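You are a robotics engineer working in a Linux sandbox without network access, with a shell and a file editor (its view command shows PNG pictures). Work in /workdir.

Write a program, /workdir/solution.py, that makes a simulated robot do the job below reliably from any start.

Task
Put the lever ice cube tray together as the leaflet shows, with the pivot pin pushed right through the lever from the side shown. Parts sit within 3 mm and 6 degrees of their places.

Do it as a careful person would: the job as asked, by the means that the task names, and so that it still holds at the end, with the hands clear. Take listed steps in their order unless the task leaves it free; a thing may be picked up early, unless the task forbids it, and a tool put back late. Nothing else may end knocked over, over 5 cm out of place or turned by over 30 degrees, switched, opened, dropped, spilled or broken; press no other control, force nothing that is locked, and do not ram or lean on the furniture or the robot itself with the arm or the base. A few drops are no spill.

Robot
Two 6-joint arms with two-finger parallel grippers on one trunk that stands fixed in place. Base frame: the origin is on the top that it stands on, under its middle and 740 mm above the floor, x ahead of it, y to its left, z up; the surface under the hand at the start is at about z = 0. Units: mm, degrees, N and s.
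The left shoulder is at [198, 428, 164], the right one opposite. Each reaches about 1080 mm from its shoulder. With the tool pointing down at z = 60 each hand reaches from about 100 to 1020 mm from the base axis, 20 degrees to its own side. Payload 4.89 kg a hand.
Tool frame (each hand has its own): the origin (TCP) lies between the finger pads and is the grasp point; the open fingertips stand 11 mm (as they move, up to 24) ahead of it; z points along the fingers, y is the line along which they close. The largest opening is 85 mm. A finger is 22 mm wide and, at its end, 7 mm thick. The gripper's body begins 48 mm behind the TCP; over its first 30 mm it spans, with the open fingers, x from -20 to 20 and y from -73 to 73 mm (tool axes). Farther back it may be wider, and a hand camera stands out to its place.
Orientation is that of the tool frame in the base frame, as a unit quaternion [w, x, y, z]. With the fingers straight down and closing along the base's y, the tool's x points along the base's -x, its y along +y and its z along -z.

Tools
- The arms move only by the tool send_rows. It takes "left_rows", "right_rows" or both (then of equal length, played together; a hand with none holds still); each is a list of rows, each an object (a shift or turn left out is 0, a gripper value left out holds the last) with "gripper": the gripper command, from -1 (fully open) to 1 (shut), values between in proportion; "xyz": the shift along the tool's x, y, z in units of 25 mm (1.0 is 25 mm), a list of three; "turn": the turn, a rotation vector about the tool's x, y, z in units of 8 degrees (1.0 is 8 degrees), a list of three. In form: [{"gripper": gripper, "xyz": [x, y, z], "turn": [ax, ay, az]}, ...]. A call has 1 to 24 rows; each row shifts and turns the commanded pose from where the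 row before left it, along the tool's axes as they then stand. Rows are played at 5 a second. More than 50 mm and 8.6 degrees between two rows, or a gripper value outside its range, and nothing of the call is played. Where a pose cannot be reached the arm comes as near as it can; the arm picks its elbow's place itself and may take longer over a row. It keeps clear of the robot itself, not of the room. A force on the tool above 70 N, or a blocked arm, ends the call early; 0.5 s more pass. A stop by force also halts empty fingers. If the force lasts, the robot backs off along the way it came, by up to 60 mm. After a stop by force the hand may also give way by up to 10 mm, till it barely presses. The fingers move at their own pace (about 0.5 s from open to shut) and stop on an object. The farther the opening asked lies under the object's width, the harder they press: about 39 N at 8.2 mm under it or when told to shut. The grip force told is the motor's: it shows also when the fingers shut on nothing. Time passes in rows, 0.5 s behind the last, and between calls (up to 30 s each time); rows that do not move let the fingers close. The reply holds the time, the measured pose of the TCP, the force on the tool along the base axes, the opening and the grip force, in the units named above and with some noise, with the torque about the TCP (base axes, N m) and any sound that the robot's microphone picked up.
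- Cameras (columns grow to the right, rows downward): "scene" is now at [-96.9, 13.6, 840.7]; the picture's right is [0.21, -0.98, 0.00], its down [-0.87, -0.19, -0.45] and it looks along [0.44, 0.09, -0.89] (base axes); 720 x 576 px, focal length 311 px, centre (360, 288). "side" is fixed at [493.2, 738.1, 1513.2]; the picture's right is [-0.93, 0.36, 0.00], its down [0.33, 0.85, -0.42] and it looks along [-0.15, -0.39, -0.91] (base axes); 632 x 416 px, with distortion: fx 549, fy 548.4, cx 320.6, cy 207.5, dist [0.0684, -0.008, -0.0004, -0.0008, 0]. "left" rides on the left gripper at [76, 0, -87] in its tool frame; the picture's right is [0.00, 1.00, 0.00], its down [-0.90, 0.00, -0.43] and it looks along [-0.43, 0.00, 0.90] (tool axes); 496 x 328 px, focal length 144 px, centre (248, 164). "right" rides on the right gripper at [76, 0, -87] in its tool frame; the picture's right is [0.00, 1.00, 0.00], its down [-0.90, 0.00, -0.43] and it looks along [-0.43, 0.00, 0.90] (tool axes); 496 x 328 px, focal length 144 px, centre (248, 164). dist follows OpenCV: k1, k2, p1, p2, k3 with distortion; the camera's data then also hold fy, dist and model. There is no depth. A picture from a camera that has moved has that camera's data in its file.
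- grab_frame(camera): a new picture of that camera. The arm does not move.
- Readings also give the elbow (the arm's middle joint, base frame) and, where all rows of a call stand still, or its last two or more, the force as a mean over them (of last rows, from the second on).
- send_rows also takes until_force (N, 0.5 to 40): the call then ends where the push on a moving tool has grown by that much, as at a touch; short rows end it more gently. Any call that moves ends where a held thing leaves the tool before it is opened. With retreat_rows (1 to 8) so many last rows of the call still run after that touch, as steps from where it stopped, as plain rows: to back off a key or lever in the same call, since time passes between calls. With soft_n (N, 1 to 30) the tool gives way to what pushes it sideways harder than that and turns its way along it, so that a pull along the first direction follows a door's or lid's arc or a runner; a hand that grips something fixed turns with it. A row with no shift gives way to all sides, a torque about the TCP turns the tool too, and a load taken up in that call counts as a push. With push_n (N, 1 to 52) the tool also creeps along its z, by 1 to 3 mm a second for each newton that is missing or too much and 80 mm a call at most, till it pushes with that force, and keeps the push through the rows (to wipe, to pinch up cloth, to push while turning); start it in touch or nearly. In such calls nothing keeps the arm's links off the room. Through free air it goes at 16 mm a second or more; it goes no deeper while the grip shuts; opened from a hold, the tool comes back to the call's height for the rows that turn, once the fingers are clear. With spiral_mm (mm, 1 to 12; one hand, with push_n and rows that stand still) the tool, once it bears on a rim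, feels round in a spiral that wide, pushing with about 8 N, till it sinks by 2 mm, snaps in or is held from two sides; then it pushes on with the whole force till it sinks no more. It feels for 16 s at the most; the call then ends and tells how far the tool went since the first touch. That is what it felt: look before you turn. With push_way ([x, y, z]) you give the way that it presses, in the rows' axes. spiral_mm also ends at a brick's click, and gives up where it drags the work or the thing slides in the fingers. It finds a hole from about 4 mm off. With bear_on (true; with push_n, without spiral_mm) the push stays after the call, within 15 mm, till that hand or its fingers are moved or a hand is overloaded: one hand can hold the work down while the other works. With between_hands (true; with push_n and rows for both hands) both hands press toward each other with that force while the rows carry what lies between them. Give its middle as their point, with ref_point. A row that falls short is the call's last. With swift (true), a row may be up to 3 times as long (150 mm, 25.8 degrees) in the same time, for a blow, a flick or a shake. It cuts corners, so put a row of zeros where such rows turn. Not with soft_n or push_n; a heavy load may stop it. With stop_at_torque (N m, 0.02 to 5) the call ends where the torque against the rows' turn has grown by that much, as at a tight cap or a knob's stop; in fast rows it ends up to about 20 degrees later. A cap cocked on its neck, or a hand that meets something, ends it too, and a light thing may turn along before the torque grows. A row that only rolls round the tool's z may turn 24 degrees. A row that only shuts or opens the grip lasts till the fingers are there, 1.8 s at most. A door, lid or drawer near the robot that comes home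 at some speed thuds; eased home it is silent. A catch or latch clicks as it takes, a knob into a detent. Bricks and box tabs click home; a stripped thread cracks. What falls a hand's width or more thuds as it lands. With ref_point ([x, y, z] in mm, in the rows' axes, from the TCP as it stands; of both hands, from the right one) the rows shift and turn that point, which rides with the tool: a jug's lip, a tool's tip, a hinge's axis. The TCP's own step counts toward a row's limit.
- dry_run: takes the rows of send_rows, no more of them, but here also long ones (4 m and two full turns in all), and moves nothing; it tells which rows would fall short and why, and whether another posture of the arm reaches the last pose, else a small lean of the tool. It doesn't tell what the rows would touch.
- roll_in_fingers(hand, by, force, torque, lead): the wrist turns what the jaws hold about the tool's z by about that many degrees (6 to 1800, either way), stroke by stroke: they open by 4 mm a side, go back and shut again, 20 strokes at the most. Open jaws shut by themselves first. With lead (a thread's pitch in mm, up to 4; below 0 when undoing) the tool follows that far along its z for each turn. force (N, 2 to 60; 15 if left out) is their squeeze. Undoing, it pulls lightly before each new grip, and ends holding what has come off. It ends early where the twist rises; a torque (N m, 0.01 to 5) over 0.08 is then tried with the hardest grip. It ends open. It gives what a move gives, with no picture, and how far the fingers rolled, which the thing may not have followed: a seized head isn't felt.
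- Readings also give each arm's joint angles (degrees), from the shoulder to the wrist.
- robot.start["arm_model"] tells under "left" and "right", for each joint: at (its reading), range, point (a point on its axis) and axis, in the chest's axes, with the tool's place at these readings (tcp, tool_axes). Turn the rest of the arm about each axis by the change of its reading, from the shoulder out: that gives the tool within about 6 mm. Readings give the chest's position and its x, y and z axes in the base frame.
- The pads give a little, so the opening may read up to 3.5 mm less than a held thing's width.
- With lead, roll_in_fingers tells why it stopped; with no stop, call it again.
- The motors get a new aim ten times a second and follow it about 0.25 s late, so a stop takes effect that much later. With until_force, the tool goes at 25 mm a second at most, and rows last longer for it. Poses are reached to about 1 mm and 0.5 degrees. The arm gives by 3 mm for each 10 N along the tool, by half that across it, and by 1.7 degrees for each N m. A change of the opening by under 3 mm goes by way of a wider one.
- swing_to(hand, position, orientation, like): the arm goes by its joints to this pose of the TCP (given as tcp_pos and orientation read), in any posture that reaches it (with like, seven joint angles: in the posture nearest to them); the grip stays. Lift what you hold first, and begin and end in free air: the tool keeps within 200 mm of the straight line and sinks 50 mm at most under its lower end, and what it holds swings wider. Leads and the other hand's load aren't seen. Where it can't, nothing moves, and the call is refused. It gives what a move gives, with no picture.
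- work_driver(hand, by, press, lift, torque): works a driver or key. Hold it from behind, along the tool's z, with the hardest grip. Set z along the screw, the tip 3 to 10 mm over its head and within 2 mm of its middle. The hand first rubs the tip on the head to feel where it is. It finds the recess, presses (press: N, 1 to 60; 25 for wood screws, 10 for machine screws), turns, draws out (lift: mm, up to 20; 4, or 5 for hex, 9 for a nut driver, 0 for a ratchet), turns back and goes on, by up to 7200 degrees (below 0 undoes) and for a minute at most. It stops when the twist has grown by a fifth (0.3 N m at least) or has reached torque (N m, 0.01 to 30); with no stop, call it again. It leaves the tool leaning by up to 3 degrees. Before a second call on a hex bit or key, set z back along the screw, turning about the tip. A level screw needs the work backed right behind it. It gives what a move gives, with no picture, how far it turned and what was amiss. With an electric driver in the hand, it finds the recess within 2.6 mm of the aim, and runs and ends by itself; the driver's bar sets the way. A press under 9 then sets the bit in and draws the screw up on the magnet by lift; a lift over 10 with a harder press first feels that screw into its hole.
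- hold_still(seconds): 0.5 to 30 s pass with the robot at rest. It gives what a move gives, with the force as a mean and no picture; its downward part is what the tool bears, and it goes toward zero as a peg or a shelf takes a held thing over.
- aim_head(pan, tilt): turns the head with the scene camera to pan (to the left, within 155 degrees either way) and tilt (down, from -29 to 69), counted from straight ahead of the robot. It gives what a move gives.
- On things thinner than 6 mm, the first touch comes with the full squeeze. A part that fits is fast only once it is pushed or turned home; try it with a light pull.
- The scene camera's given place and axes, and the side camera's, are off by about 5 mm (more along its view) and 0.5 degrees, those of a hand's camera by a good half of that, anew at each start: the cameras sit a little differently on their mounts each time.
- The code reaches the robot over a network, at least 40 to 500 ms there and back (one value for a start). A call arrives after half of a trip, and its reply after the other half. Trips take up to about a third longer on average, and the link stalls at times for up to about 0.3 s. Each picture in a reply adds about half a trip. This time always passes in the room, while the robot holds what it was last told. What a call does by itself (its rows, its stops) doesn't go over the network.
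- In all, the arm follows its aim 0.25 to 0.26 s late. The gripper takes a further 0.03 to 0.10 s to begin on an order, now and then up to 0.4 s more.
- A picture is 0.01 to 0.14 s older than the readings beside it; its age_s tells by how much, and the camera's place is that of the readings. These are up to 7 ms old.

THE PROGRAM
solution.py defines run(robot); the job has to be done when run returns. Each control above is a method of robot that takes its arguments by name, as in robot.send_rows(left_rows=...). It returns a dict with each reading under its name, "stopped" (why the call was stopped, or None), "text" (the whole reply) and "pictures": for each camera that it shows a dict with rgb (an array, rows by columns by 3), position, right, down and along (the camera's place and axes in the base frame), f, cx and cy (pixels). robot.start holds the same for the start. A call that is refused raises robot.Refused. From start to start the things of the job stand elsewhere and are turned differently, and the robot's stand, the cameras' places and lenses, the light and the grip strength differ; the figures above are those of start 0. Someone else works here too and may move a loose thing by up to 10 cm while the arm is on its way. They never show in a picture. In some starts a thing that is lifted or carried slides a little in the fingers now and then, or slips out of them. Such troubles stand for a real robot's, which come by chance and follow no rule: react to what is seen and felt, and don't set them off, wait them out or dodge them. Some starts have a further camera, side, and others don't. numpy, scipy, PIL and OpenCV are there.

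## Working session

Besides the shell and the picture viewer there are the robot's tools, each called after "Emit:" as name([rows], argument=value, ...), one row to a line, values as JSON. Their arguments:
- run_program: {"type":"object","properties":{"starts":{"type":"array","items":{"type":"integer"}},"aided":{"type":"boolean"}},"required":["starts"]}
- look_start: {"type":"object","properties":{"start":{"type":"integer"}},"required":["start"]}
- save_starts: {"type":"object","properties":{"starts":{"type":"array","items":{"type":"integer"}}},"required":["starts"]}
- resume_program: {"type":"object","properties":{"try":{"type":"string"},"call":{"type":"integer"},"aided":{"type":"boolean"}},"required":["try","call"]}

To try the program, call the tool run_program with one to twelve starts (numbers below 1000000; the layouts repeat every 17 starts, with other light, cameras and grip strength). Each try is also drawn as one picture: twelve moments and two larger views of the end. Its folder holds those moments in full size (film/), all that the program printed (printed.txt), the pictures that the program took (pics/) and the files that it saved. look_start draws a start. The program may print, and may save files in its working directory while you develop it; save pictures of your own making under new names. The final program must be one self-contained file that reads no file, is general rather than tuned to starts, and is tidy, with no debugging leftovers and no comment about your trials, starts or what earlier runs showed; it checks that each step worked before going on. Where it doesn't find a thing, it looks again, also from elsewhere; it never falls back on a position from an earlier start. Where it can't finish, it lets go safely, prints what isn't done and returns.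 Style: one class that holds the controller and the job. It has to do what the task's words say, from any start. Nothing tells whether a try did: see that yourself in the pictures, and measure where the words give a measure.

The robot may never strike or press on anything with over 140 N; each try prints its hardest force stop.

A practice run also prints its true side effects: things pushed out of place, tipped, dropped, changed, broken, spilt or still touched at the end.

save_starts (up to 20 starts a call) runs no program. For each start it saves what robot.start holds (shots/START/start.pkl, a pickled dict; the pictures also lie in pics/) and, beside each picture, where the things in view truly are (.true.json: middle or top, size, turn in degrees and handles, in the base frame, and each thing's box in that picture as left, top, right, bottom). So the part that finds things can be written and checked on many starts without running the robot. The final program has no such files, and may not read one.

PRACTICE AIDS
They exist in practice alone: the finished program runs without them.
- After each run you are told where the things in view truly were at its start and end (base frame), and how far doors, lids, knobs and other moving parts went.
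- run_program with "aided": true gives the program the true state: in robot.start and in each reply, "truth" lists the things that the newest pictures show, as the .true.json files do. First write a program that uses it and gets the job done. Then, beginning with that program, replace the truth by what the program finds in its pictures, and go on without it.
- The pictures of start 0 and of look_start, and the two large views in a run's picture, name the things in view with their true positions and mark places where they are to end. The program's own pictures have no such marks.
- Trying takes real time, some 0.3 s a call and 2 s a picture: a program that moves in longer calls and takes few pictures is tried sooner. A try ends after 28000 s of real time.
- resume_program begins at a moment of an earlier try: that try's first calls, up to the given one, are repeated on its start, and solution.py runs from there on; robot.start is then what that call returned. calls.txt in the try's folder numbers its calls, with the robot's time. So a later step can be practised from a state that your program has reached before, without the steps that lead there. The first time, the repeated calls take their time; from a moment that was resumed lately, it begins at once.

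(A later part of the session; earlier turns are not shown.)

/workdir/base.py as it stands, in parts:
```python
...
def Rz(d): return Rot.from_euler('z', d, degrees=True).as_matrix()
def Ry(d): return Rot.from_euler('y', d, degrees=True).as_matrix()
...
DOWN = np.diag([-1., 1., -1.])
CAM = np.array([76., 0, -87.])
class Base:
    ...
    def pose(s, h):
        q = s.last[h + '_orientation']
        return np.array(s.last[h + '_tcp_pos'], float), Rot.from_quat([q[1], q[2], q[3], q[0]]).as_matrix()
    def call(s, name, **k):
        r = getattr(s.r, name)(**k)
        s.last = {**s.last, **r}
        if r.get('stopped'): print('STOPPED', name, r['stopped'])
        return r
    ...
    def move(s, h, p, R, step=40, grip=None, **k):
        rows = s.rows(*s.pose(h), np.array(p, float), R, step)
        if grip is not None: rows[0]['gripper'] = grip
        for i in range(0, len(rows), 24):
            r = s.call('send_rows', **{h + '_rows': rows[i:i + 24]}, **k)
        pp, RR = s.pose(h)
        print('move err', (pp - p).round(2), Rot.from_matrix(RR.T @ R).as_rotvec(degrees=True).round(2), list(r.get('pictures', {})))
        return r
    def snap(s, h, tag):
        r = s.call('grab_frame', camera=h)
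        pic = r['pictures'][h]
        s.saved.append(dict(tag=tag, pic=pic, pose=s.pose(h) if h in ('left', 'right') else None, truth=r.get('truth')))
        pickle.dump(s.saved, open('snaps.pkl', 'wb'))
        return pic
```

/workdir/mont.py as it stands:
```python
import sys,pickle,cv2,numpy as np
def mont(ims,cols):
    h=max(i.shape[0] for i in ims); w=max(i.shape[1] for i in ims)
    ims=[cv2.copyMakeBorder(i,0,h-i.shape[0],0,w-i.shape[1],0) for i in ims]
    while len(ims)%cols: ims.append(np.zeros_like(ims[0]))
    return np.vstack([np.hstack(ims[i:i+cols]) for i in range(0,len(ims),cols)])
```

Emit:
run_program(starts=[11], aided=true)

```text
start 11: the program ran to its end; ended at 158 s after 121 calls; force stops 0; side effects: none; picture: runs/003_start11/film.png
truly, at the start (base frame, mm): ice cube pan middle [196.0, -126.0, 19.0], turned -72.0 degrees; slotted spine middle [486.0, -425.0, 36.0], turned -94.0 degrees; divider middle [452.0, 298.0, 29.0], turned -119.0 degrees; divider middle [432.0, 261.0, 29.0], turned -119.0 degrees; divider middle [412.0, 224.0, 29.0], turned -119.0 degrees; divider middle [391.0, 188.0, 29.0], turned -119.0 degrees; divider middle [371.0, 151.0, 29.0], turned -119.0 degrees; divider middle [351.0, 114.0, 29.0], turned -119.0 degrees; link rail middle [384.0, -355.0, 18.0], turned -101.0 degrees; lever middle [260.0, -394.0, 10.0], turned -74.0 degrees; pivot pin middle [457.0, -126.0, 7.0], turned -89.0 degrees; leaflet middle [670.0, -233.0, 133.0], turned -103.0 degrees; divider stand middle [402.0, 206.0, 9.0], turned -119.0 degrees; spine stand middle [486.0, -425.0, 8.0], turned -94.0 degrees; rail rest middle [384.0, -355.0, 6.0], turned -101.0 degrees
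truly, at the end (base frame, mm): ice cube pan middle [196.0, -126.0, 19.0], turned -72.0 degrees; slotted spine middle [486.0, -425.0, 36.0], turned -94.0 degrees; divider middle [452.0, 298.0, 29.0], turned -119.0 degrees; divider middle [432.0, 261.0, 29.0], turned -119.0 degrees; divider middle [412.0, 224.0, 29.0], turned -119.0 degrees; divider middle [391.0, 188.0, 29.0], turned -119.0 degrees; divider middle [371.0, 151.0, 29.0], turned -119.0 degrees; divider middle [351.0, 114.0, 29.0], turned -119.0 degrees; link rail middle [384.0, -355.0, 18.0], turned -101.0 degrees; lever middle [260.0, -394.0, 10.0], turned -74.0 degrees; pivot pin middle [457.0, -126.0, 7.0], turned -89.0 degrees; rail rest middle [384.0, -355.0, 6.0], turned -101.0 degrees; spine stand middle [486.0, -425.0, 8.0], turned -94.0 degrees; leaflet middle [699.0, -109.0, 133.0], turned -109.0 degrees
4, 0.6, 0.1]
y -30 31.5 [ 399.4 -249.7  250.8] [-0.23  0.    0.  ] [0.0, -0.3, -0.7]
rz 0.2 32.5 [ 399.4 -249.8  250.8] [0. 0. 0.] [0.5, 0.6, 0.9]
rz 0.2 33.5 [ 399.4 -249.8  250.8] [0.   0.   0.46] [0.4, 0.4, -0.6]
rz -0.5 34.6 [ 399.4 -249.8  250.8] [0. 0. 0.] [-0.2, -0.3, -0.8]
rz 1 35.6 [ 399.4 -249.7  250.7] [0.   0.   1.03] [0.0, 0.1, 0.3]
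rz -1 36.6 [ 399.4 -249.7  250.7] [0. 0. 0.] [-0.2, -1.1, -0.2]
rz 5 37.6 [ 399.4 -249.7  250.7] [0.   0.   4.81] [-0.7, -0.2, -0.6]
rz -5 38.6 [ 399.4 -249.7  250.6] [ 0.    0.   -0.11] [-0.2, 0.3, -0.1]
move err [0.67 0.49 0.69] [ 0.27 -0.34  0.12] []
move err [ 0.75 -0.45 -0.11] [-0.53 -0.   -0.14] []
move err [1.03 0.66 0.19] [0.01 0.31 0.05] []
move err [-0.49 -0.76 -0.41] [ 0.09 -0.42  0.01] []
move err [ 0.  -2.  -0.7] [0. 0. 0.] []
move err [0.  1.2 0.6] [0.   0.   0.23] []
move err [-0.74  0.95  0.53] [-0.12  0.09 -0.32] []
move err [ 0.29 -0.43 -0.57] [0.09 0.07 0.11] []
move err [0.01 0.57 0.03] [-0.16 -0.04  0.05] []
move err [-0.65 -0.34  0.23] [-0.21  0.09  0.23] []
move err [ 0.44  0.06 -0.27] [ 0.27  0.27 -0.35] []
move err [36.45 -0.93  3.93] [-4.5  -0.02 -9.6 ] []
move err [  75.24 -135.61    3.93] [-4.5  -0.02 -9.6 ] []
move err [ 0.7 -0.4 -0.1] [-0.02  0.   -0.11] []
move err [-0.2  0.2 -0.2] [0.34 0.11 0.  ] []
move err [-1.91 -0.78 -0.57] [-0.18 -0.01  0.19] []
move err [-0.64  0.88 -0.67] [-0.29 -0.02  0.22] []
move err [ 1.94 -0.3   0.97] [ 0.32 -0.45  0.26] []
move err [-0.7   0.02 -1.12] [-0.28 -0.22  0.25] []
move err [ 0.7 -0.6  1.2] [ 0.03 -0.12 -0.1 ] []
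move err [-0.2  0.4 -1.6] [0.34 0.23 0.23] []
move err [-0.52  0.19  0.53] [-0.31 -0.23 -0.11] []
move err [ 0.47 -0.6   1.33] [-0.04 -0.1   0.07] []
move err [-1.06  0.7  -0.11] [ 0.08 -0.24  0.04] []
move err [-0.3 -0.4 -2. ] [ 0.07 -0.22 -0.11] []
move err [0.  0.9 1.2] [-0.24 -0.08 -0.16] []
move err [ 1.69 -1.18 -1.9 ] [-0.4   0.43 -0.02] []
move err [-1.74 -0.35 -0.05] [-0.07 -0.67  0.05] []
move err [-0.5 -0.1  0.6] [0. 0. 0.] []
move err [ 0.8 -0.3  0.2] [-0.08  0.41  0.16] []
move err [ 0.5  0.9 -0.3] [0.24 0.08 0.16] []
move err [0.18 0.06 0.  ] [-0.13 -0.56 -0.2 ] []
move err [ 0.  -0.7  0.6] [-0.16  0.02 -0.  ] []
move err [-0.6 -0.5 -0.2] [ 0.01  0.11 -0.21] []
move err [120.79  82.75  23.83] [ -3.07 -13.03 -13.66] []
move err [116.66  81.66  98.34] [ -7.05 -47.54 -12.63] []
move err [ 74.62 224.15  96.94] [ -6.74 -46.56 -12.78] []
move err [-0.8 -0.3 -0.6] [ 0.   -0.23 -0.01] []
move err [0.9 0.  0.7] [0.04 0.46 0.36] []
```

```bash
cd /workdir; head -30 runs/003_start11/printed.txt; python3 -c "
from mont import *
S=pickle.load(open('runs/003_start11/snaps.pkl','rb'))
for i,s in enumerate(S): print(i,s['tag'],[t['centre'] for t in s['truth'] if t['name']=='leaflet'])
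ims=[cv2.resize(s['pic']['rgb'][::-1,::-1,::-1][90:328,40:456],None,fx=2,fy=2,interpolation=cv2.INTER_CUBIC) for s in S]
cv2.imwrite('v/a.png',mont([ims[i] for i in (1,2,3,4,7,9)],2))
cv2.imwrite('v/b.png',mont([ims[i] for i in (11,13,14,16,17,19)],2))
"
```

```text
move err [-1.3  0.2  0.6] [-0.23  0.23  0.  ] []
move err [-0.5 -0.6  0. ] [0.   0.23 0.  ] []
a 5.0 [ 399.5 -250.6  250. ] [ 0.   -0.23  0.  ] [0.5, -0.5, 0.0]
still 6.3 [ 400.  -250.7  250.1] [0. 0. 0.] [0.2, 0.5, -0.9]
still 7.6 [ 400.  -250.7  250.2] [0. 0. 0.] [0.2, -0.3, 0.0]
still 8.9 [ 400.  -250.7  250.1] [0. 0. 0.] [0.6, -1.0, -0.1]
zero row 10.0 [ 400.  -250.7  250.1] [0. 0. 0.] [0.2, -0.1, -0.3]
zero row 11.0 [ 400.  -250.7  250.2] [0. 0. 0.] [-0.2, 0.2, 0.4]
zero row 12.0 [ 400.  -250.7  250.2] [0. 0. 0.] [0.3, -0.2, -0.4]
y 0.2 13.0 [ 400.  -250.7  250.2] [0. 0. 0.] [0.1, -0.3, 0.0]
y 0.2 14.0 [ 400.  -250.7  250.2] [0. 0. 0.] [-0.9, 0.6, 0.0]
y 0.2 15.0 [ 399.4 -250.   250.2] [0. 0. 0.] [0.3, 0.3, -0.5]
y 0.5 16.0 [ 400.5 -249.4  250.2] [0. 0. 0.] [-0.4, -1.3, 0.1]
y 0.5 17.0 [ 399.9 -248.5  250.5] [0. 0. 0.] [0.0, 0.4, -0.6]
y -0.5 18.0 [ 399.9 -248.5  250.5] [0. 0. 0.] [0.2, -0.5, 0.5]
y -0.5 19.1 [ 399.6 -249.8  250.3] [0. 0. 0.] [0.9, 0.2, 1.0]
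y 1 20.1 [ 399.7 -248.8  250.2] [0. 0. 0.] [0.2, 0.0, -0.1]
y 1 21.1 [ 400.  -247.9  250.1] [0. 0. 0.] [0.1, 0.5, -0.6]
y -1 22.1 [ 399.8 -249.1  250.1] [0. 0. 0.] [-0.1, -0.3, -0.4]
y -1 23.1 [ 400.4 -249.8  250.1] [0. 0. 0.] [0.1, 0.2, 0.2]
y 2 24.2 [ 399.9 -247.7  250.3] [0. 0. 0.] [-0.2, -0.3, 0.7]
y -2 25.2 [ 400.1 -249.7  250.2] [0. 0. 0.] [-0.4, 0.0, -0.6]
y 5 26.3 [ 399.6 -244.7  250. ] [0. 0. 0.] [0.6, -0.7, 0.1]
y -5 27.4 [ 399.5 -249.6  249.9] [0. 0. 0.] [-0.5, 0.0, -0.4]
y 10 28.4 [ 399.7 -239.   249.9] [0.11 0.   0.  ] [-0.9, -0.5, 0.3]
y -10 29.4 [ 400.  -249.6  250.3] [-0.11  0.    0.  ] [1.2, 0.0, 0.0]
y 30 30.4 [ 399.8 -219.5  250.4] [0.23 0.   0.  ] [0.4, 0.6, 0.1]
y -30 31.5 [ 399.4 -249.7  250.8] [-0.23  0.    0.  ] [0.0, -0.3, -0.7]
rz 0.2 32.5 [ 399.4 -249.8  250.8] [0. 0. 0.] [0.5, 0.6, 0.9]
rz 0.2 33.5 [ 399.4 -249.8  250.8] [0.   0.   0.46] [0.4, 0.4, -0.6]
0 spine_far [[670.0, -233.0, 133.0]]
1 spine_side-80 [[670.0, -233.0, 133.0]]
2 spine_side0 [[670.0, -233.0, 133.0]]
3 spine_side90 [[670.0, -233.0, 133.0]]
4 spine_top90 [[670.0, -233.0, 133.0]]
5 spine_top0 [[681.0, -184.0, 133.0]]
6 spine_top-80 [[699.0, -109.0, 133.0]]
7 rail_top-60 [[699.0, -109.0, 133.0]]
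8 rail_top60 [[699.0, -109.0, 133.0]]
9 lever_top70 [[699.0, -109.0, 133.0]]
10 lever_top-70 [[699.0, -109.0, 133.0]]
11 pan_top115 [[699.0, -109.0, 133.0]]
12 pan_top-115 [[699.0, -109.0, 133.0]]
13 pin_top [[699.0, -109.0, 133.0]]
14 pin_side [[699.0, -109.0, 133.0]]
15 div_top [[699.0, -109.0, 133.0]]
16 div_face [[699.0, -109.0, 133.0]]
17 div_face2 [[699.0, -109.0, 133.0]]
18 pan_end0 []
19 pan_end []
20 rail_end [[699.0, -109.0, 133.0]]
21 lever_side0 [[699.0, -109.0, 133.0]]
22 lever_side-70 [[699.0, -109.0, 133.0]]
23 lever_side80 [[699.0, -109.0, 133.0]]
```

View /workdir/v/a.png

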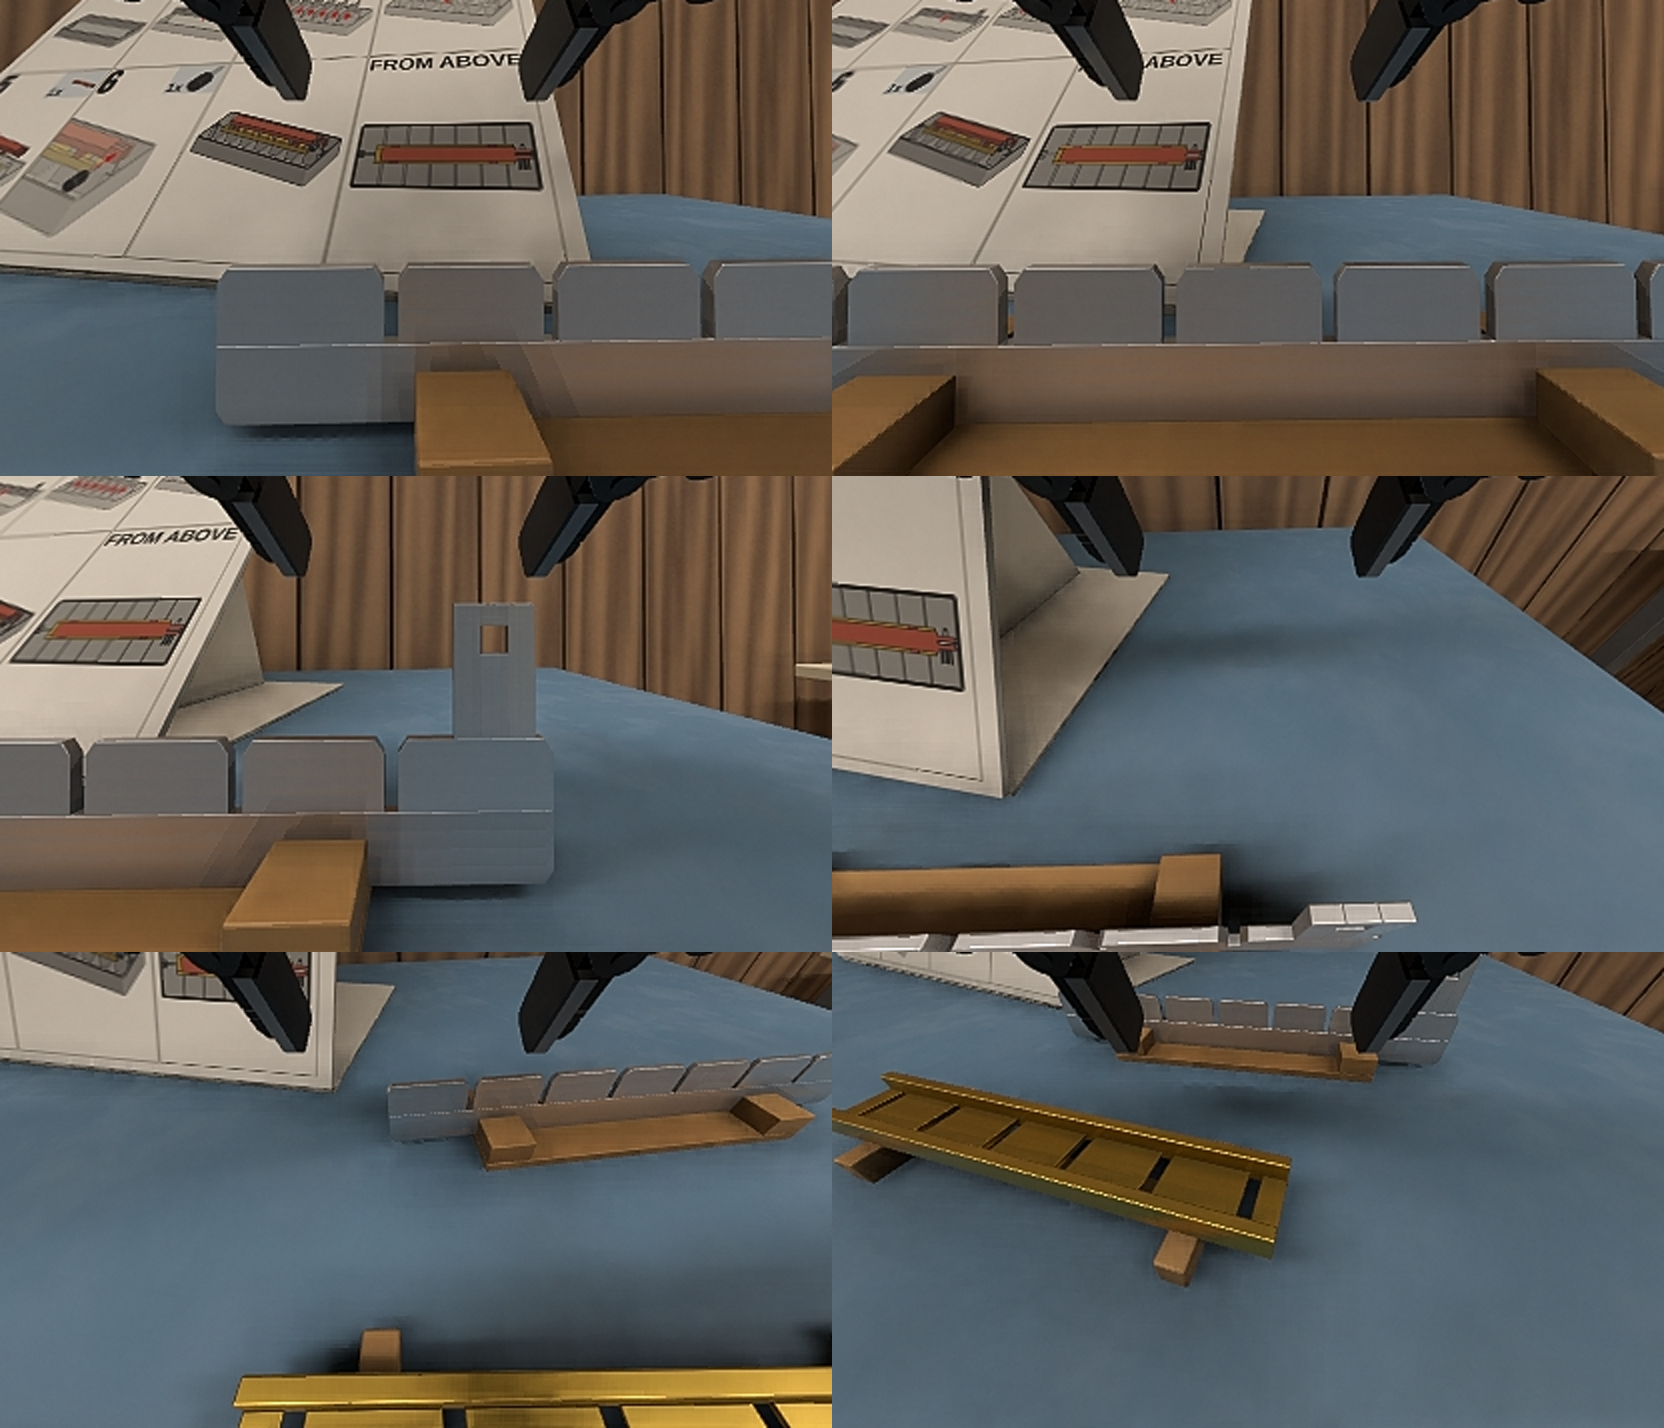

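View /workdir/v/b.png

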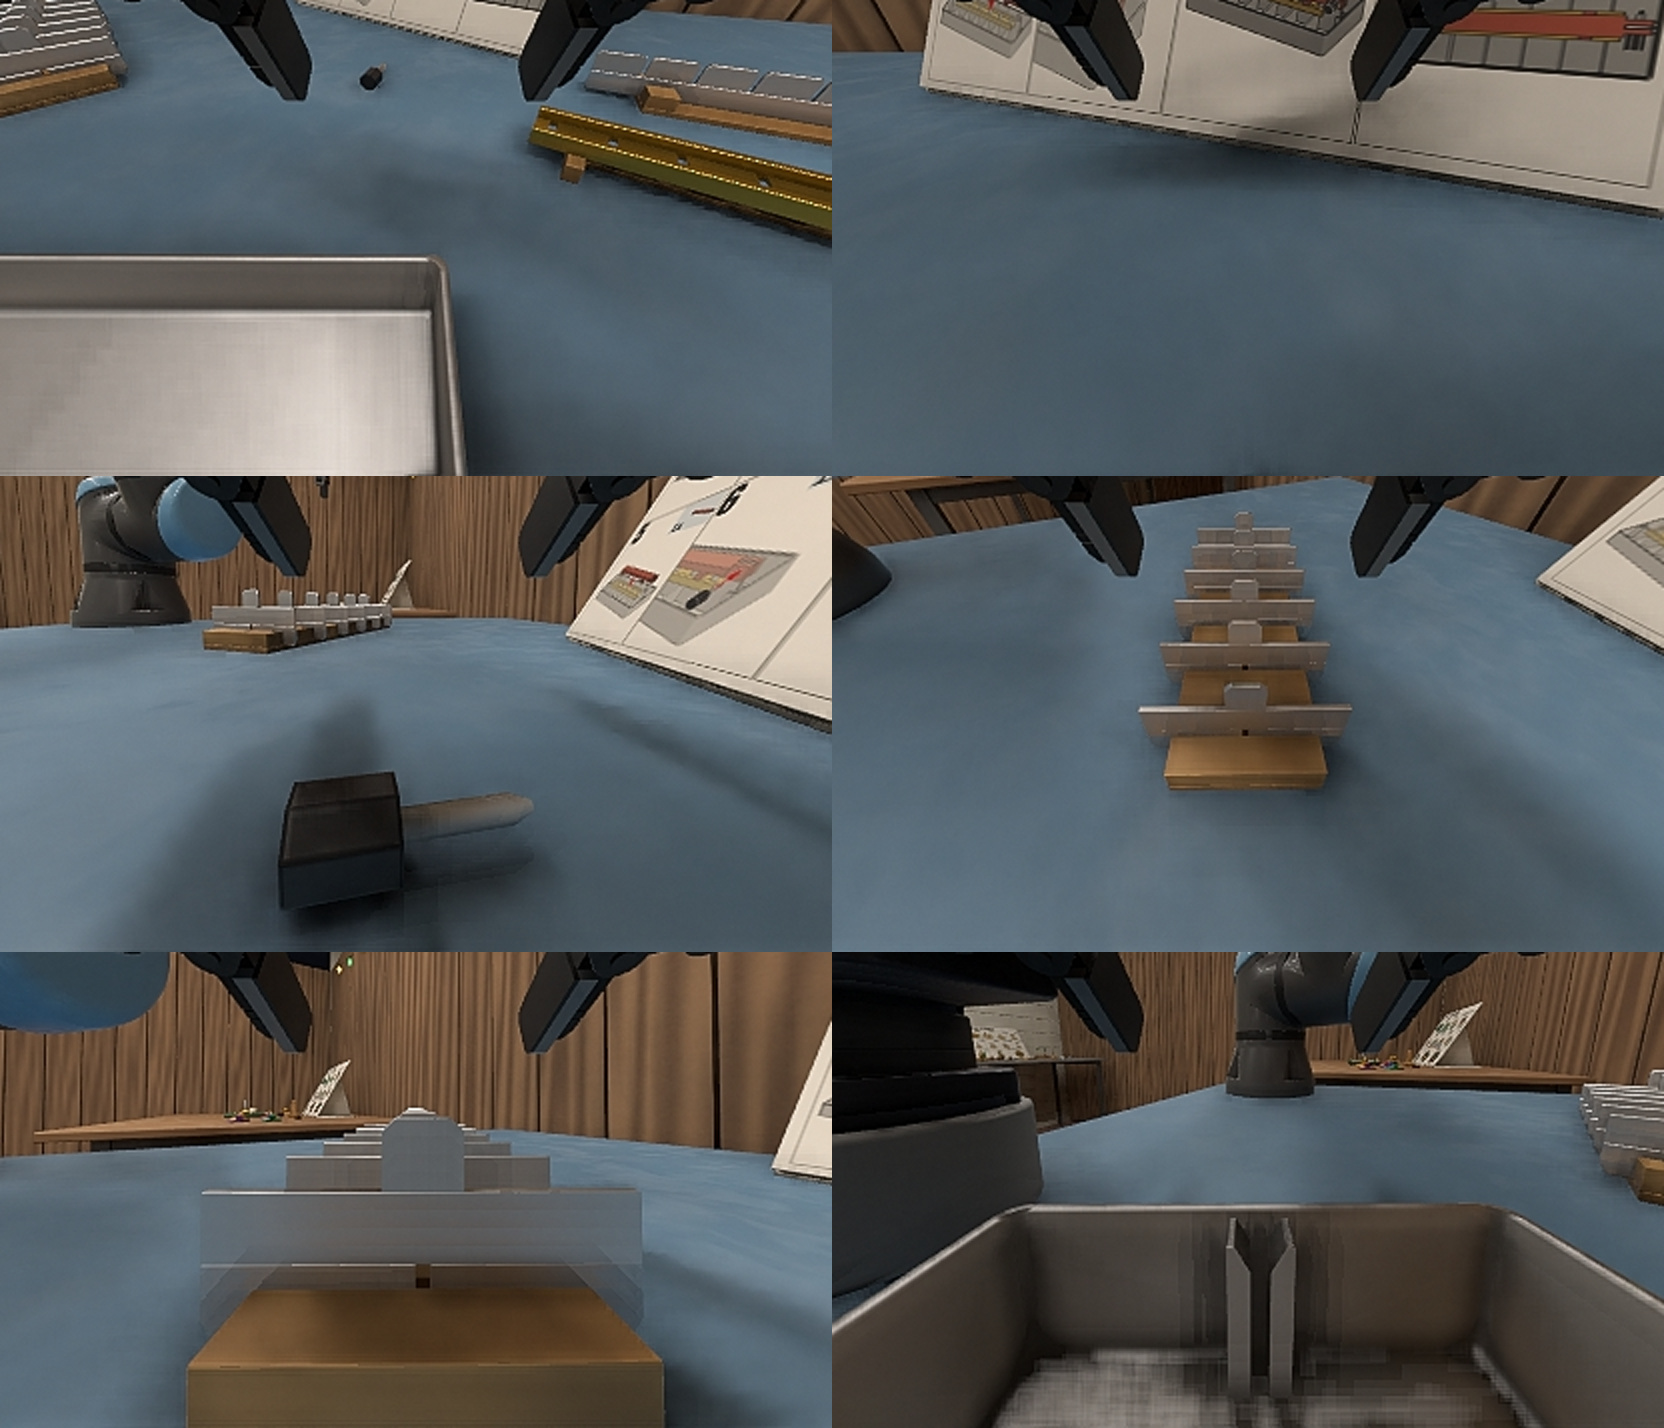

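```bash
cd /workdir; cat > e3.py <<'EOF'
def run(robot):
    b = Base(robot)
    TT = robot.start['truth']
    T = {t['name']: t for t in TT}
    h = 'right'
    b.move('left', [350,650,340], DOWN)
    b.move(h, [400,-250,250], DOWN)
    def at(name, x, y=0):
        t=T[name]; return np.array(t['centre']) + Rz(t['yaw']) @ [x,y,0]
    def look(tag, tgt, az, pitch, dist, z):
        R = Rz(az) @ Ry(-pitch) @ DOWN
        cam = np.array([tgt[0],tgt[1],z]) - Rz(az) @ [dist,0,0]
        p = cam - R @ CAM
        b.move(h, p, R); b.call('hold_still', seconds=0.5); b.snap(h, tag)
    # calibration views
    for az,pitch,dist,z in ((0,0,60,260),(40,0,60,200),(80,0,80,260),(120,0,60,200),(160,0,60,240),(120,20,120,200),(60,20,120,220),(0,20,120,200),(-40,0,60,200),(-80,0,60,260),(-120,0,60,200),(-60,0,60,230)):
        look('cal', [380,-300], az, pitch, dist, z)
    look('rail_top', at('link rail',-50), -11, 0, 10, 135)
    look('rail_top', at('link rail',50), -11, 0, 10, 135)
    look('lever_top', at('lever',-60), 16, 0, -20, 130)
    b.move(h, [400,-250,250], DOWN)
    b.move(h, [400,-250,250], Rz(90)@DOWN)
    look('lever_top', at('lever',90), 106, 0, 30, 150)
    look('lever_top', at('lever',90), 106, 0, 30, 130)
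    b.move(h, [400,-250,250], Rz(90)@DOWN)
    # opening views
    for g in (-1,-.5,0,.5,.8,1):
        b.call('send_rows', right_rows=[{'gripper':g}]); b.call('hold_still', seconds=0.5); b.snap(h, f'open{g}'); print(g, b.last['right_width'], b.last['right_grasp_force'], b.pose(h)[0])
    # touch the table with shut and open fingers
    for g in (1,0.3,-1):
        b.move(h, [330,-150,45], Rz(90)@DOWN, grip=g)
        r=b.call('send_rows', right_rows=[{'xyz':[0,0,0.08]}]*22, until_force=4)
        print('touch', g, b.last['right_width'], b.pose(h)[0], b.last['right_ft_force'], r['text'][-200:])
        b.call('hold_still', seconds=0.5); print(b.pose(h)[0], b.last['right_ft_force'])
    b.move(h, [400,-250,250], DOWN)
    b.move(h, [400,-500,300], DOWN)
    # left hand shows the lever and the rail to the right camera
    for name,zg in (('lever',30),('link rail',32)):
        t=T[name]; c=np.array(t['centre']); R=Rz(t['yaw']+180)@DOWN
        b.move(h,[450,-650,300],DOWN)
        b.move('left',[350,100,300],Rz(45)@DOWN)
        b.move('left',[c[0],c[1],150],R,grip=-0.2)
        b.move('left',[c[0],c[1],zg],R); b.move('left',[c[0],c[1],zg],R)
        b.call('send_rows', left_rows=[{'gripper':1}]); print(name, b.last['left_width'], b.last['left_grasp_force'])
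        b.move('left',[c[0],c[1],150],R); b.snap('left', name+'_held')
        P=np.array([350,-60,360]); R2=Rz(90)@DOWN
        b.move('left',P,R2); b.move('left',P,R2)
        b.snap('left', name+'_held2')
        def view(tag, tgt, R, dist, ang=0):
            d = R @ np.array([-np.sin(np.radians(ang)),0,np.cos(np.radians(ang))])
            cam = tgt - d*dist
            b.move(h, cam - R@CAM, R); b.call('hold_still', seconds=0.5); b.snap(h, tag); b.saved[-1]['other']=b.pose('left')
        b.move(h,[350,-450,300],Rz(90)@DOWN)
        E=P+[0,-100,-18]
        view(name+'_end', E, Rz(90)@Ry(-60)@DOWN@Rz(0), 150, 0)
        b.move(h,[350,-400,250],Rz(90)@Ry(-90)@DOWN@Rz(0))
        b.move(h,[350,-400,250],Rz(90)@Ry(-90)@DOWN@Rz(90))
        b.move(h,[350,-400,250],Rz(90)@Ry(-90)@DOWN@Rz(179))
        Ru=Rz(90)@Ry(-90)@DOWN@Rz(179)
        view(name+'_end2', E, Ru, 130, 0)
        view(name+'_end3', E, Ru, 45, -5)
        view(name+'_under', E+[0,15,0], Ru, 60, -18)
        b.move(h,[350,-400,250],Ru)
        b.move(h,[350,-400,250],Rz(90)@Ry(-90)@DOWN@Rz(90))
        b.move(h,[350,-400,250],Rz(90)@Ry(-90)@DOWN@Rz(0))
        b.move(h,[350,-450,300],Rz(90)@DOWN)
        b.move(h,[450,-650,300],DOWN)
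        b.move('left',[c[0],c[1],150],R)
        b.move('left',[c[0],c[1],zg+1],R)
        b.call('send_rows', left_rows=[{'gripper':-0.2}])
        b.move('left',[c[0],c[1],150],R)
    pickle.dump(b.saved, open('snaps.pkl', 'wb'))
EOF
sed -i "s/        print('move err'.*/        if np.linalg.norm(pp - p) > 3.5: print('move err', (pp - p).round(2), Rot.from_matrix(RR.T @ R).as_rotvec(degrees=True).round(2), r['text'][:0])/" base.py
cat base.py e3.py > solution.py
```

```text
(no output)
```

Emit:
run_program(starts=[11], aided=true)

```text
start 11: the program ran to its end; ended at 249 s after 157 calls; force stops 0; side effects: none; picture: runs/004_start11/film.png
truly, at the start (base frame, mm): ice cube pan middle [196.0, -126.0, 19.0], turned -72.0 degrees; slotted spine middle [486.0, -425.0, 36.0], turned -94.0 degrees; divider middle [452.0, 298.0, 29.0], turned -119.0 degrees; divider middle [432.0, 261.0, 29.0], turned -119.0 degrees; divider middle [412.0, 224.0, 29.0], turned -119.0 degrees; divider middle [391.0, 188.0, 29.0], turned -119.0 degrees; divider middle [371.0, 151.0, 29.0], turned -119.0 degrees; divider middle [351.0, 114.0, 29.0], turned -119.0 degrees; link rail middle [384.0, -355.0, 18.0], turned -101.0 degrees; lever middle [260.0, -394.0, 10.0], turned -74.0 degrees; pivot pin middle [457.0, -126.0, 7.0], turned -89.0 degrees; leaflet middle [670.0, -233.0, 133.0], turned -103.0 degrees; divider stand middle [402.0, 206.0, 9.0], turned -119.0 degrees; spine stand middle [486.0, -425.0, 8.0], turned -94.0 degrees; rail rest middle [384.0, -355.0, 6.0], turned -101.0 degrees
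truly, at the end (base frame, mm): ice cube pan middle [196.0, -126.0, 19.0], turned -72.0 degrees; slotted spine middle [486.0, -425.0, 36.0], turned -94.0 degrees; divider middle [452.0, 298.0, 29.0], turned -119.0 degrees; divider middle [432.0, 261.0, 29.0], turned -119.0 degrees; divider middle [412.0, 224.0, 29.0], turned -119.0 degrees; divider middle [391.0, 188.0, 29.0], turned -119.0 degrees; divider middle [371.0, 151.0, 29.0], turned -119.0 degrees; divider middle [351.0, 114.0, 29.0], turned -119.0 degrees; link rail middle [384.0, -354.0, 18.0], turned -101.0 degrees; lever middle [260.0, -394.0, 10.0], turned -74.0 degrees; pivot pin middle [457.0, -126.0, 7.0], turned -89.0 degrees; rail rest middle [384.0, -355.0, 6.0], turned -101.0 degrees; spine stand middle [486.0, -425.0, 8.0], turned -94.0 degrees; leaflet middle [670.0, -233.0, 133.0], turned -103.0 degrees
move err [ 1.07 -0.7  19.8 ] [-0.07 -0.09  0.26] 
-1 85.5 0.1 [ 399.  -251.4  248.9]
-0.5 64.0 0.0 [ 399.  -251.4  248.8]
0 41.9 0.0 [ 399.1 -251.4  250. ]
0.5 21.3 0.0 [ 399.1 -251.4  250. ]
0.8 8.1 0.1 [ 399.1 -251.4  250. ]
1 0.0 23.3 [ 399.1 -251.4  250. ]
STOPPED send_rows stopped in row 13 (right hand): the force on the tool changed by as much as was asked; the commanded pose now lies on the row's line, as far along as the tool got
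touch 1 0.0 [ 330.4 -151.    23.9] [-0.1, 0.3, 0.0] 0], [0.0, 1.0, 0.0], [0.0, 0.0, 1.0]]
stopped in row 13 (right hand): the force on the tool changed by as much as was asked; the commanded pose now lies on the row's line, as far along as the tool got
[ 330.4 -151.    23.9] [1.1, -0.6, 0.6]
STOPPED send_rows stopped in row 13 (right hand): the force on the tool changed by as much as was asked; the commanded pose now lies on the row's line, as far along as the tool got
touch 0.3 30.1 [ 330.8 -149.9   23.4] [0.4, -0.1, 0.5] 0], [0.0, 1.0, 0.0], [0.0, 0.0, 1.0]]
stopped in row 13 (right hand): the force on the tool changed by as much as was asked; the commanded pose now lies on the row's line, as far along as the tool got
[ 330.7 -149.9   23.4] [0.6, -0.1, 0.9]
STOPPED send_rows stopped in row 19 (right hand): the force on the tool changed by as much as was asked; the commanded pose now lies on the row's line, as far along as the tool got
touch -1 85.1 [ 329.7 -149.5   10.8] [0.6, -0.7, 0.4] 0], [0.0, 1.0, 0.0], [0.0, 0.0, 1.0]]
stopped in row 19 (right hand): the force on the tool changed by as much as was asked; the commanded pose now lies on the row's line, as far along as the tool got
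[ 329.8 -149.5   10.9] [0.1, -0.1, -0.6]
move err [ 24.7 147.4  46.8] [ -0.25   0.05 -18.11] 
move err [ 24.2 138.1 156.3] [  0.21  -0.3  -17.21] 
move err [ 24.2 138.1 156.3] [  0.3   -0.37 -17.21] 
lever 0.1 23.2
move err [ 22.9 132.8  35.3] [ -0.05  -0.25 -16.4 ] 
move err [ 0.5 19.5 15.4] [-0.06 -4.18 -2.01] 
move err [24.  88.  56.5] [-0.02  0.16 -4.23] 
move err [ 24.1  88.2 175.6] [-0.02  0.16 -4.23] 
STOPPED send_rows stopped in row 3 (right hand): the arm was blocked; the commanded pose is now the measured one
move err [0.4 6.8 8.7] [1.81 0.5  0.01] 
STOPPED send_rows stopped in row 1 (right hand): the arm was blocked (arm near the other arm); the commanded pose is now the measured one
move err [ -88.6 -486.5 -141.3] [ 1.79 -0.56 61.  ] 
link rail 30.0 29.0
move err [ 0.3 29.4 23.9] [ 0.11 -4.59 -1.6 ]
```

```bash
cd /workdir; python3 -c "
from mont import *
S=pickle.load(open('runs/004_start11/snaps.pkl','rb'))
print([(i,s['tag']) for i,s in enumerate(S)])
S2=pickle.load(open('runs/003_start11/snaps.pkl','rb'))
f=lambda s,k=1:cv2.resize(s['pic']['rgb'][::k,::k,::-1][50:328,60:436],None,fx=1.5,fy=1.5,interpolation=cv2.INTER_CUBIC)
cv2.imwrite('v/a.png',mont([f(S[i],-1) for i in (12,14,16)]+[f(s) for s in S[-6:]],3))
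"
```

```text
[(0, 'cal'), (1, 'cal'), (2, 'cal'), (3, 'cal'), (4, 'cal'), (5, 'cal'), (6, 'cal'), (7, 'cal'), (8, 'cal'), (9, 'cal'), (10, 'cal'), (11, 'cal'), (12, 'rail_top'), (13, 'rail_top'), (14, 'lever_top'), (15, 'lever_top'), (16, 'lever_top'), (17, 'open-1'), (18, 'open-0.5'), (19, 'open0'), (20, 'open0.5'), (21, 'open0.8'), (22, 'open1'), (23, 'lever_held'), (24, 'lever_held2'), (25, 'lever_end'), (26, 'lever_end2'), (27, 'lever_end3'), (28, 'lever_under'), (29, 'link rail_held'), (30, 'link rail_held2'), (31, 'link rail_end'), (32, 'link rail_end2'), (33, 'link rail_end3'), (34, 'link rail_under')]
```

View /workdir/v/a.png

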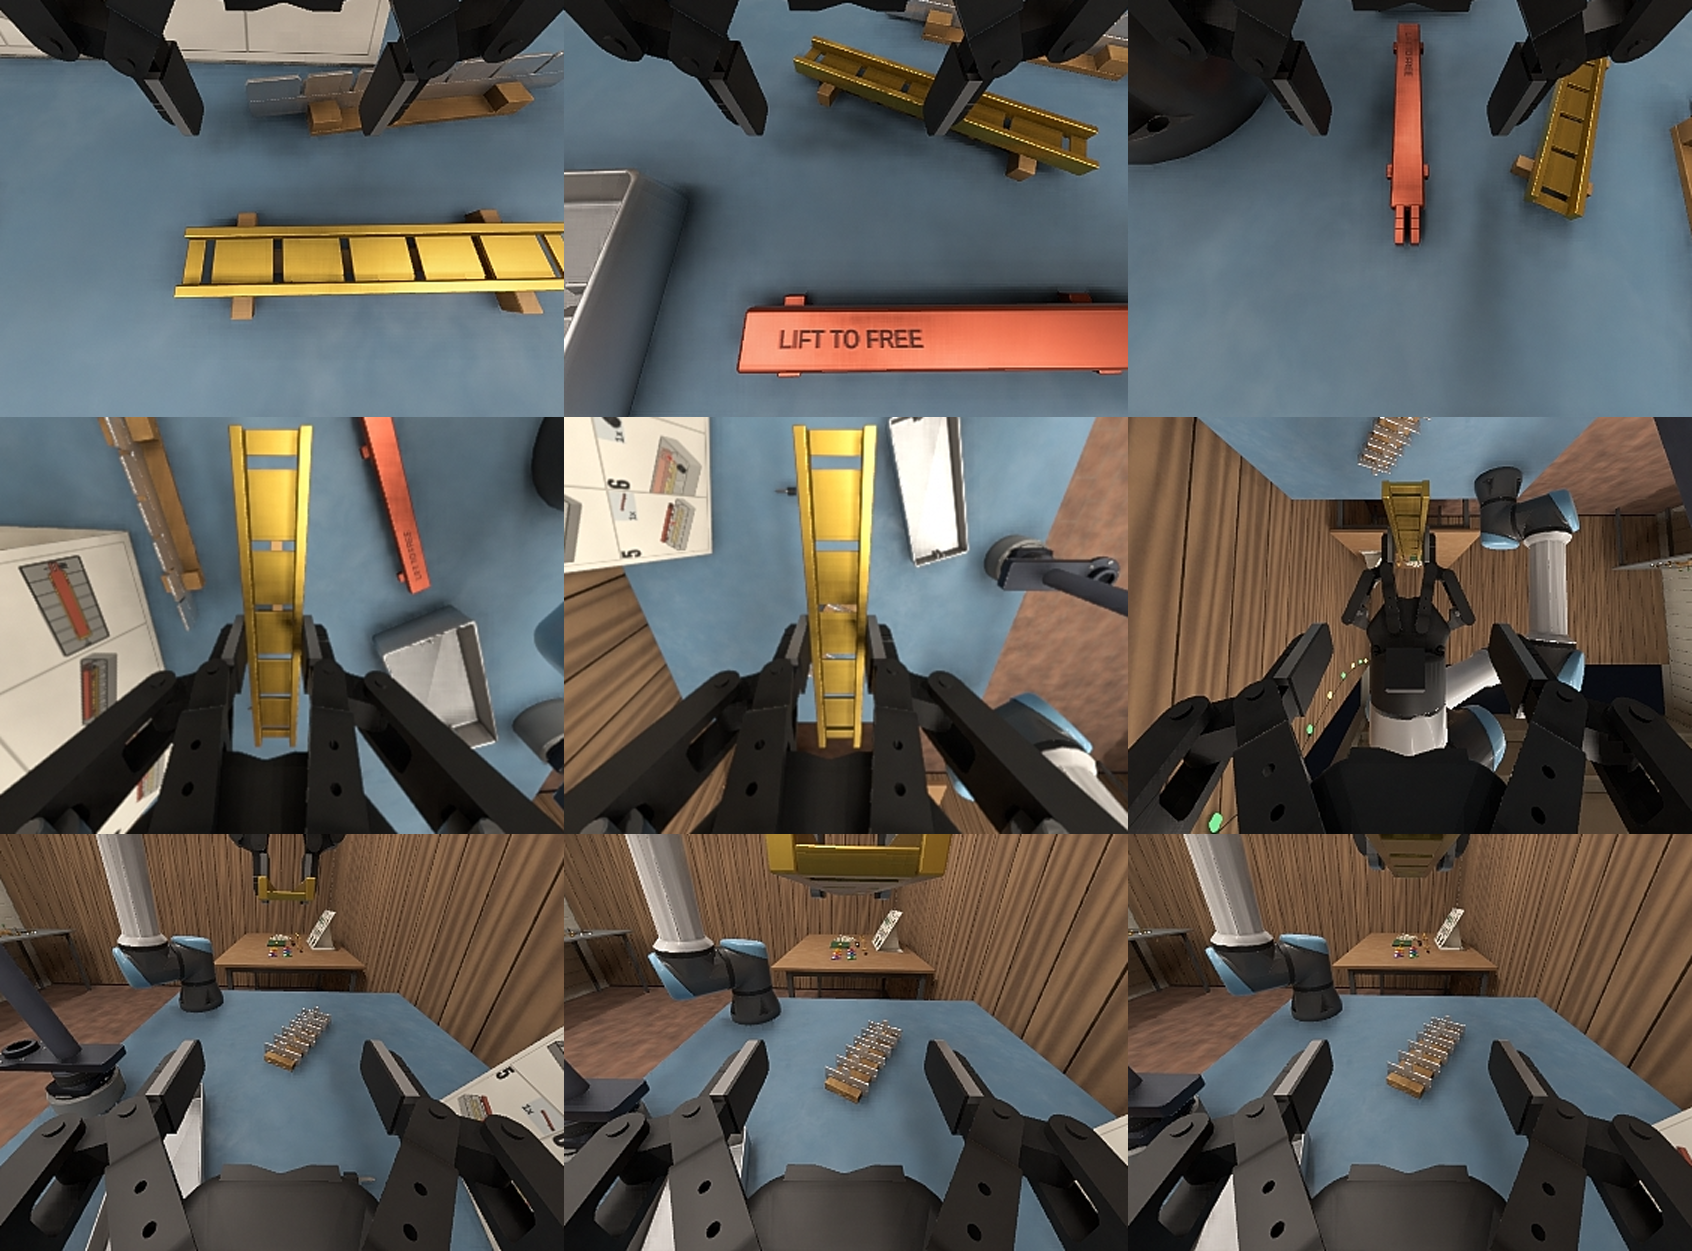

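```bash
cd /workdir; cat > ba.py <<'EOF'
import pickle,cv2,numpy as np
from scipy.spatial.transform import Rotation as Rot
from scipy.optimize import least_squares
S=pickle.load(open('runs/004_start11/snaps.pkl','rb'))[:18]+pickle.load(open('runs/003_start11/snaps.pkl','rb'))[:5]
def camR(p):
    R=np.array([p['right'],p['down'],p['along']]).T
    u,_,v=np.linalg.svd(R); return u@v
for s in S[:6]:
    p,R=s['pose']; print((R.T@(s['pic']['position']-p)).round(2), Rot.from_matrix(R.T@camR(s['pic'])).as_rotvec(degrees=True).round(2))
sift=cv2.SIFT_create(contrastThreshold=0.02,enable_precise_upscale=True)
F=[]
for s in S:
    g=cv2.cvtColor(s['pic']['rgb'],cv2.COLOR_RGB2GRAY)
    m=np.full(g.shape,255,np.uint8); m[250:]=0; m[185:,130:215]=0; m[185:,280:365]=0
    k,d=sift.detectAndCompute(g,m); F.append((np.array([q.pt for q in k]),d))
def rays(s,uv,x):
    p=s['pic']; R=camR(p)
    n=(uv-[p['cx']+x[7],p['cy']+x[8]])/(p['f']+x[6])
    n=n*(1+x[9]*(n**2).sum(1,keepdims=True))
    d=np.c_[n,np.ones(len(n))]@(R@Rot.from_rotvec(x[3:6],degrees=True).as_matrix()).T
    return p['position']+R@x[:3], d/np.linalg.norm(d,axis=1,keepdims=True)
def err(i,j,a,b,x):
    o1,d1=rays(S[i],a,x); o2,d2=rays(S[j],b,x)
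    t=o2-o1; t=t/np.linalg.norm(t)
    n1=np.cross(t,d1); n2=np.cross(t,d2)
    return (n1*d2).sum(1)/np.sqrt((n1**2).sum(1)+(n2**2).sum(1))*144
M=[]
bf=cv2.BFMatcher()
for i in range(len(S)):
    for j in range(i):
        if np.linalg.norm(S[i]['pic']['position']-S[j]['pic']['position'])<25: continue
        m=[a for a,b in bf.knnMatch(F[i][1],F[j][1],k=2) if a.distance<0.7*b.distance]
        if len(m)<4: continue
        a=F[i][0][[q.queryIdx for q in m]]; b=F[j][0][[q.trainIdx for q in m]]
        ok=abs(err(i,j,a,b,np.zeros(10)))<5
        if ok.sum()>3: M.append((i,j,a[ok],b[ok]))
print(len(M),sum(len(m[2]) for m in M))
for free in (6,9,10):
    def full(y):
        x=np.zeros(10); x[7:9]=-.5; x[:free]=y; return x
    r=least_squares(lambda y:np.concatenate([err(*m,full(y)) for m in M]),np.zeros(free),loss='cauchy',f_scale=.3)
    print(full(r.x).round(3),np.median(abs(r.fun)),r.cost, (np.sqrt(np.diag(np.linalg.inv(r.jac.T@r.jac)))*.3).round(3))
EOF
python3 ba.py
```

```text
[ 77.2   0.2 -86.4] [-20.12 -19.98  88.38]
[ 76.76   0.87 -86.25] [-20.03 -19.99  88.28]
[ 76.26   1.15 -86.53] [-20.02 -20.19  88.34]
[ 75.71   0.64 -86.58] [-19.95 -20.02  88.36]
[ 75.19  -0.17 -86.5 ] [-19.91 -19.95  88.28]
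[ 75.4    1.02 -86.17] [-19.9  -20.09  88.32]
73 690
[ 0.789 -0.161  5.301 -0.317 -0.564  0.042  0.    -0.5   -0.5    0.   ] 0.2864313760276087 45.58477578971104 [0.247 0.354 0.268 0.052 0.056 0.055]
[ 0.797  0.026  4.969 -0.365 -0.558  0.008  0.241 -0.507 -0.227  0.   ] 0.28185863331091565 45.53606539389982 [0.321 0.383 0.516 0.071 0.065 0.06  0.326 0.249 0.277]
[ 7.830e-01  5.800e-02  5.065e+00 -3.720e-01 -5.580e-01  6.000e-03
  2.210e-01 -5.160e-01 -2.030e-01  1.000e-03] 0.28306261345180644 45.53254228364147 [0.33  0.396 0.588 0.076 0.065 0.062 0.339 0.252 0.288 0.002]
```

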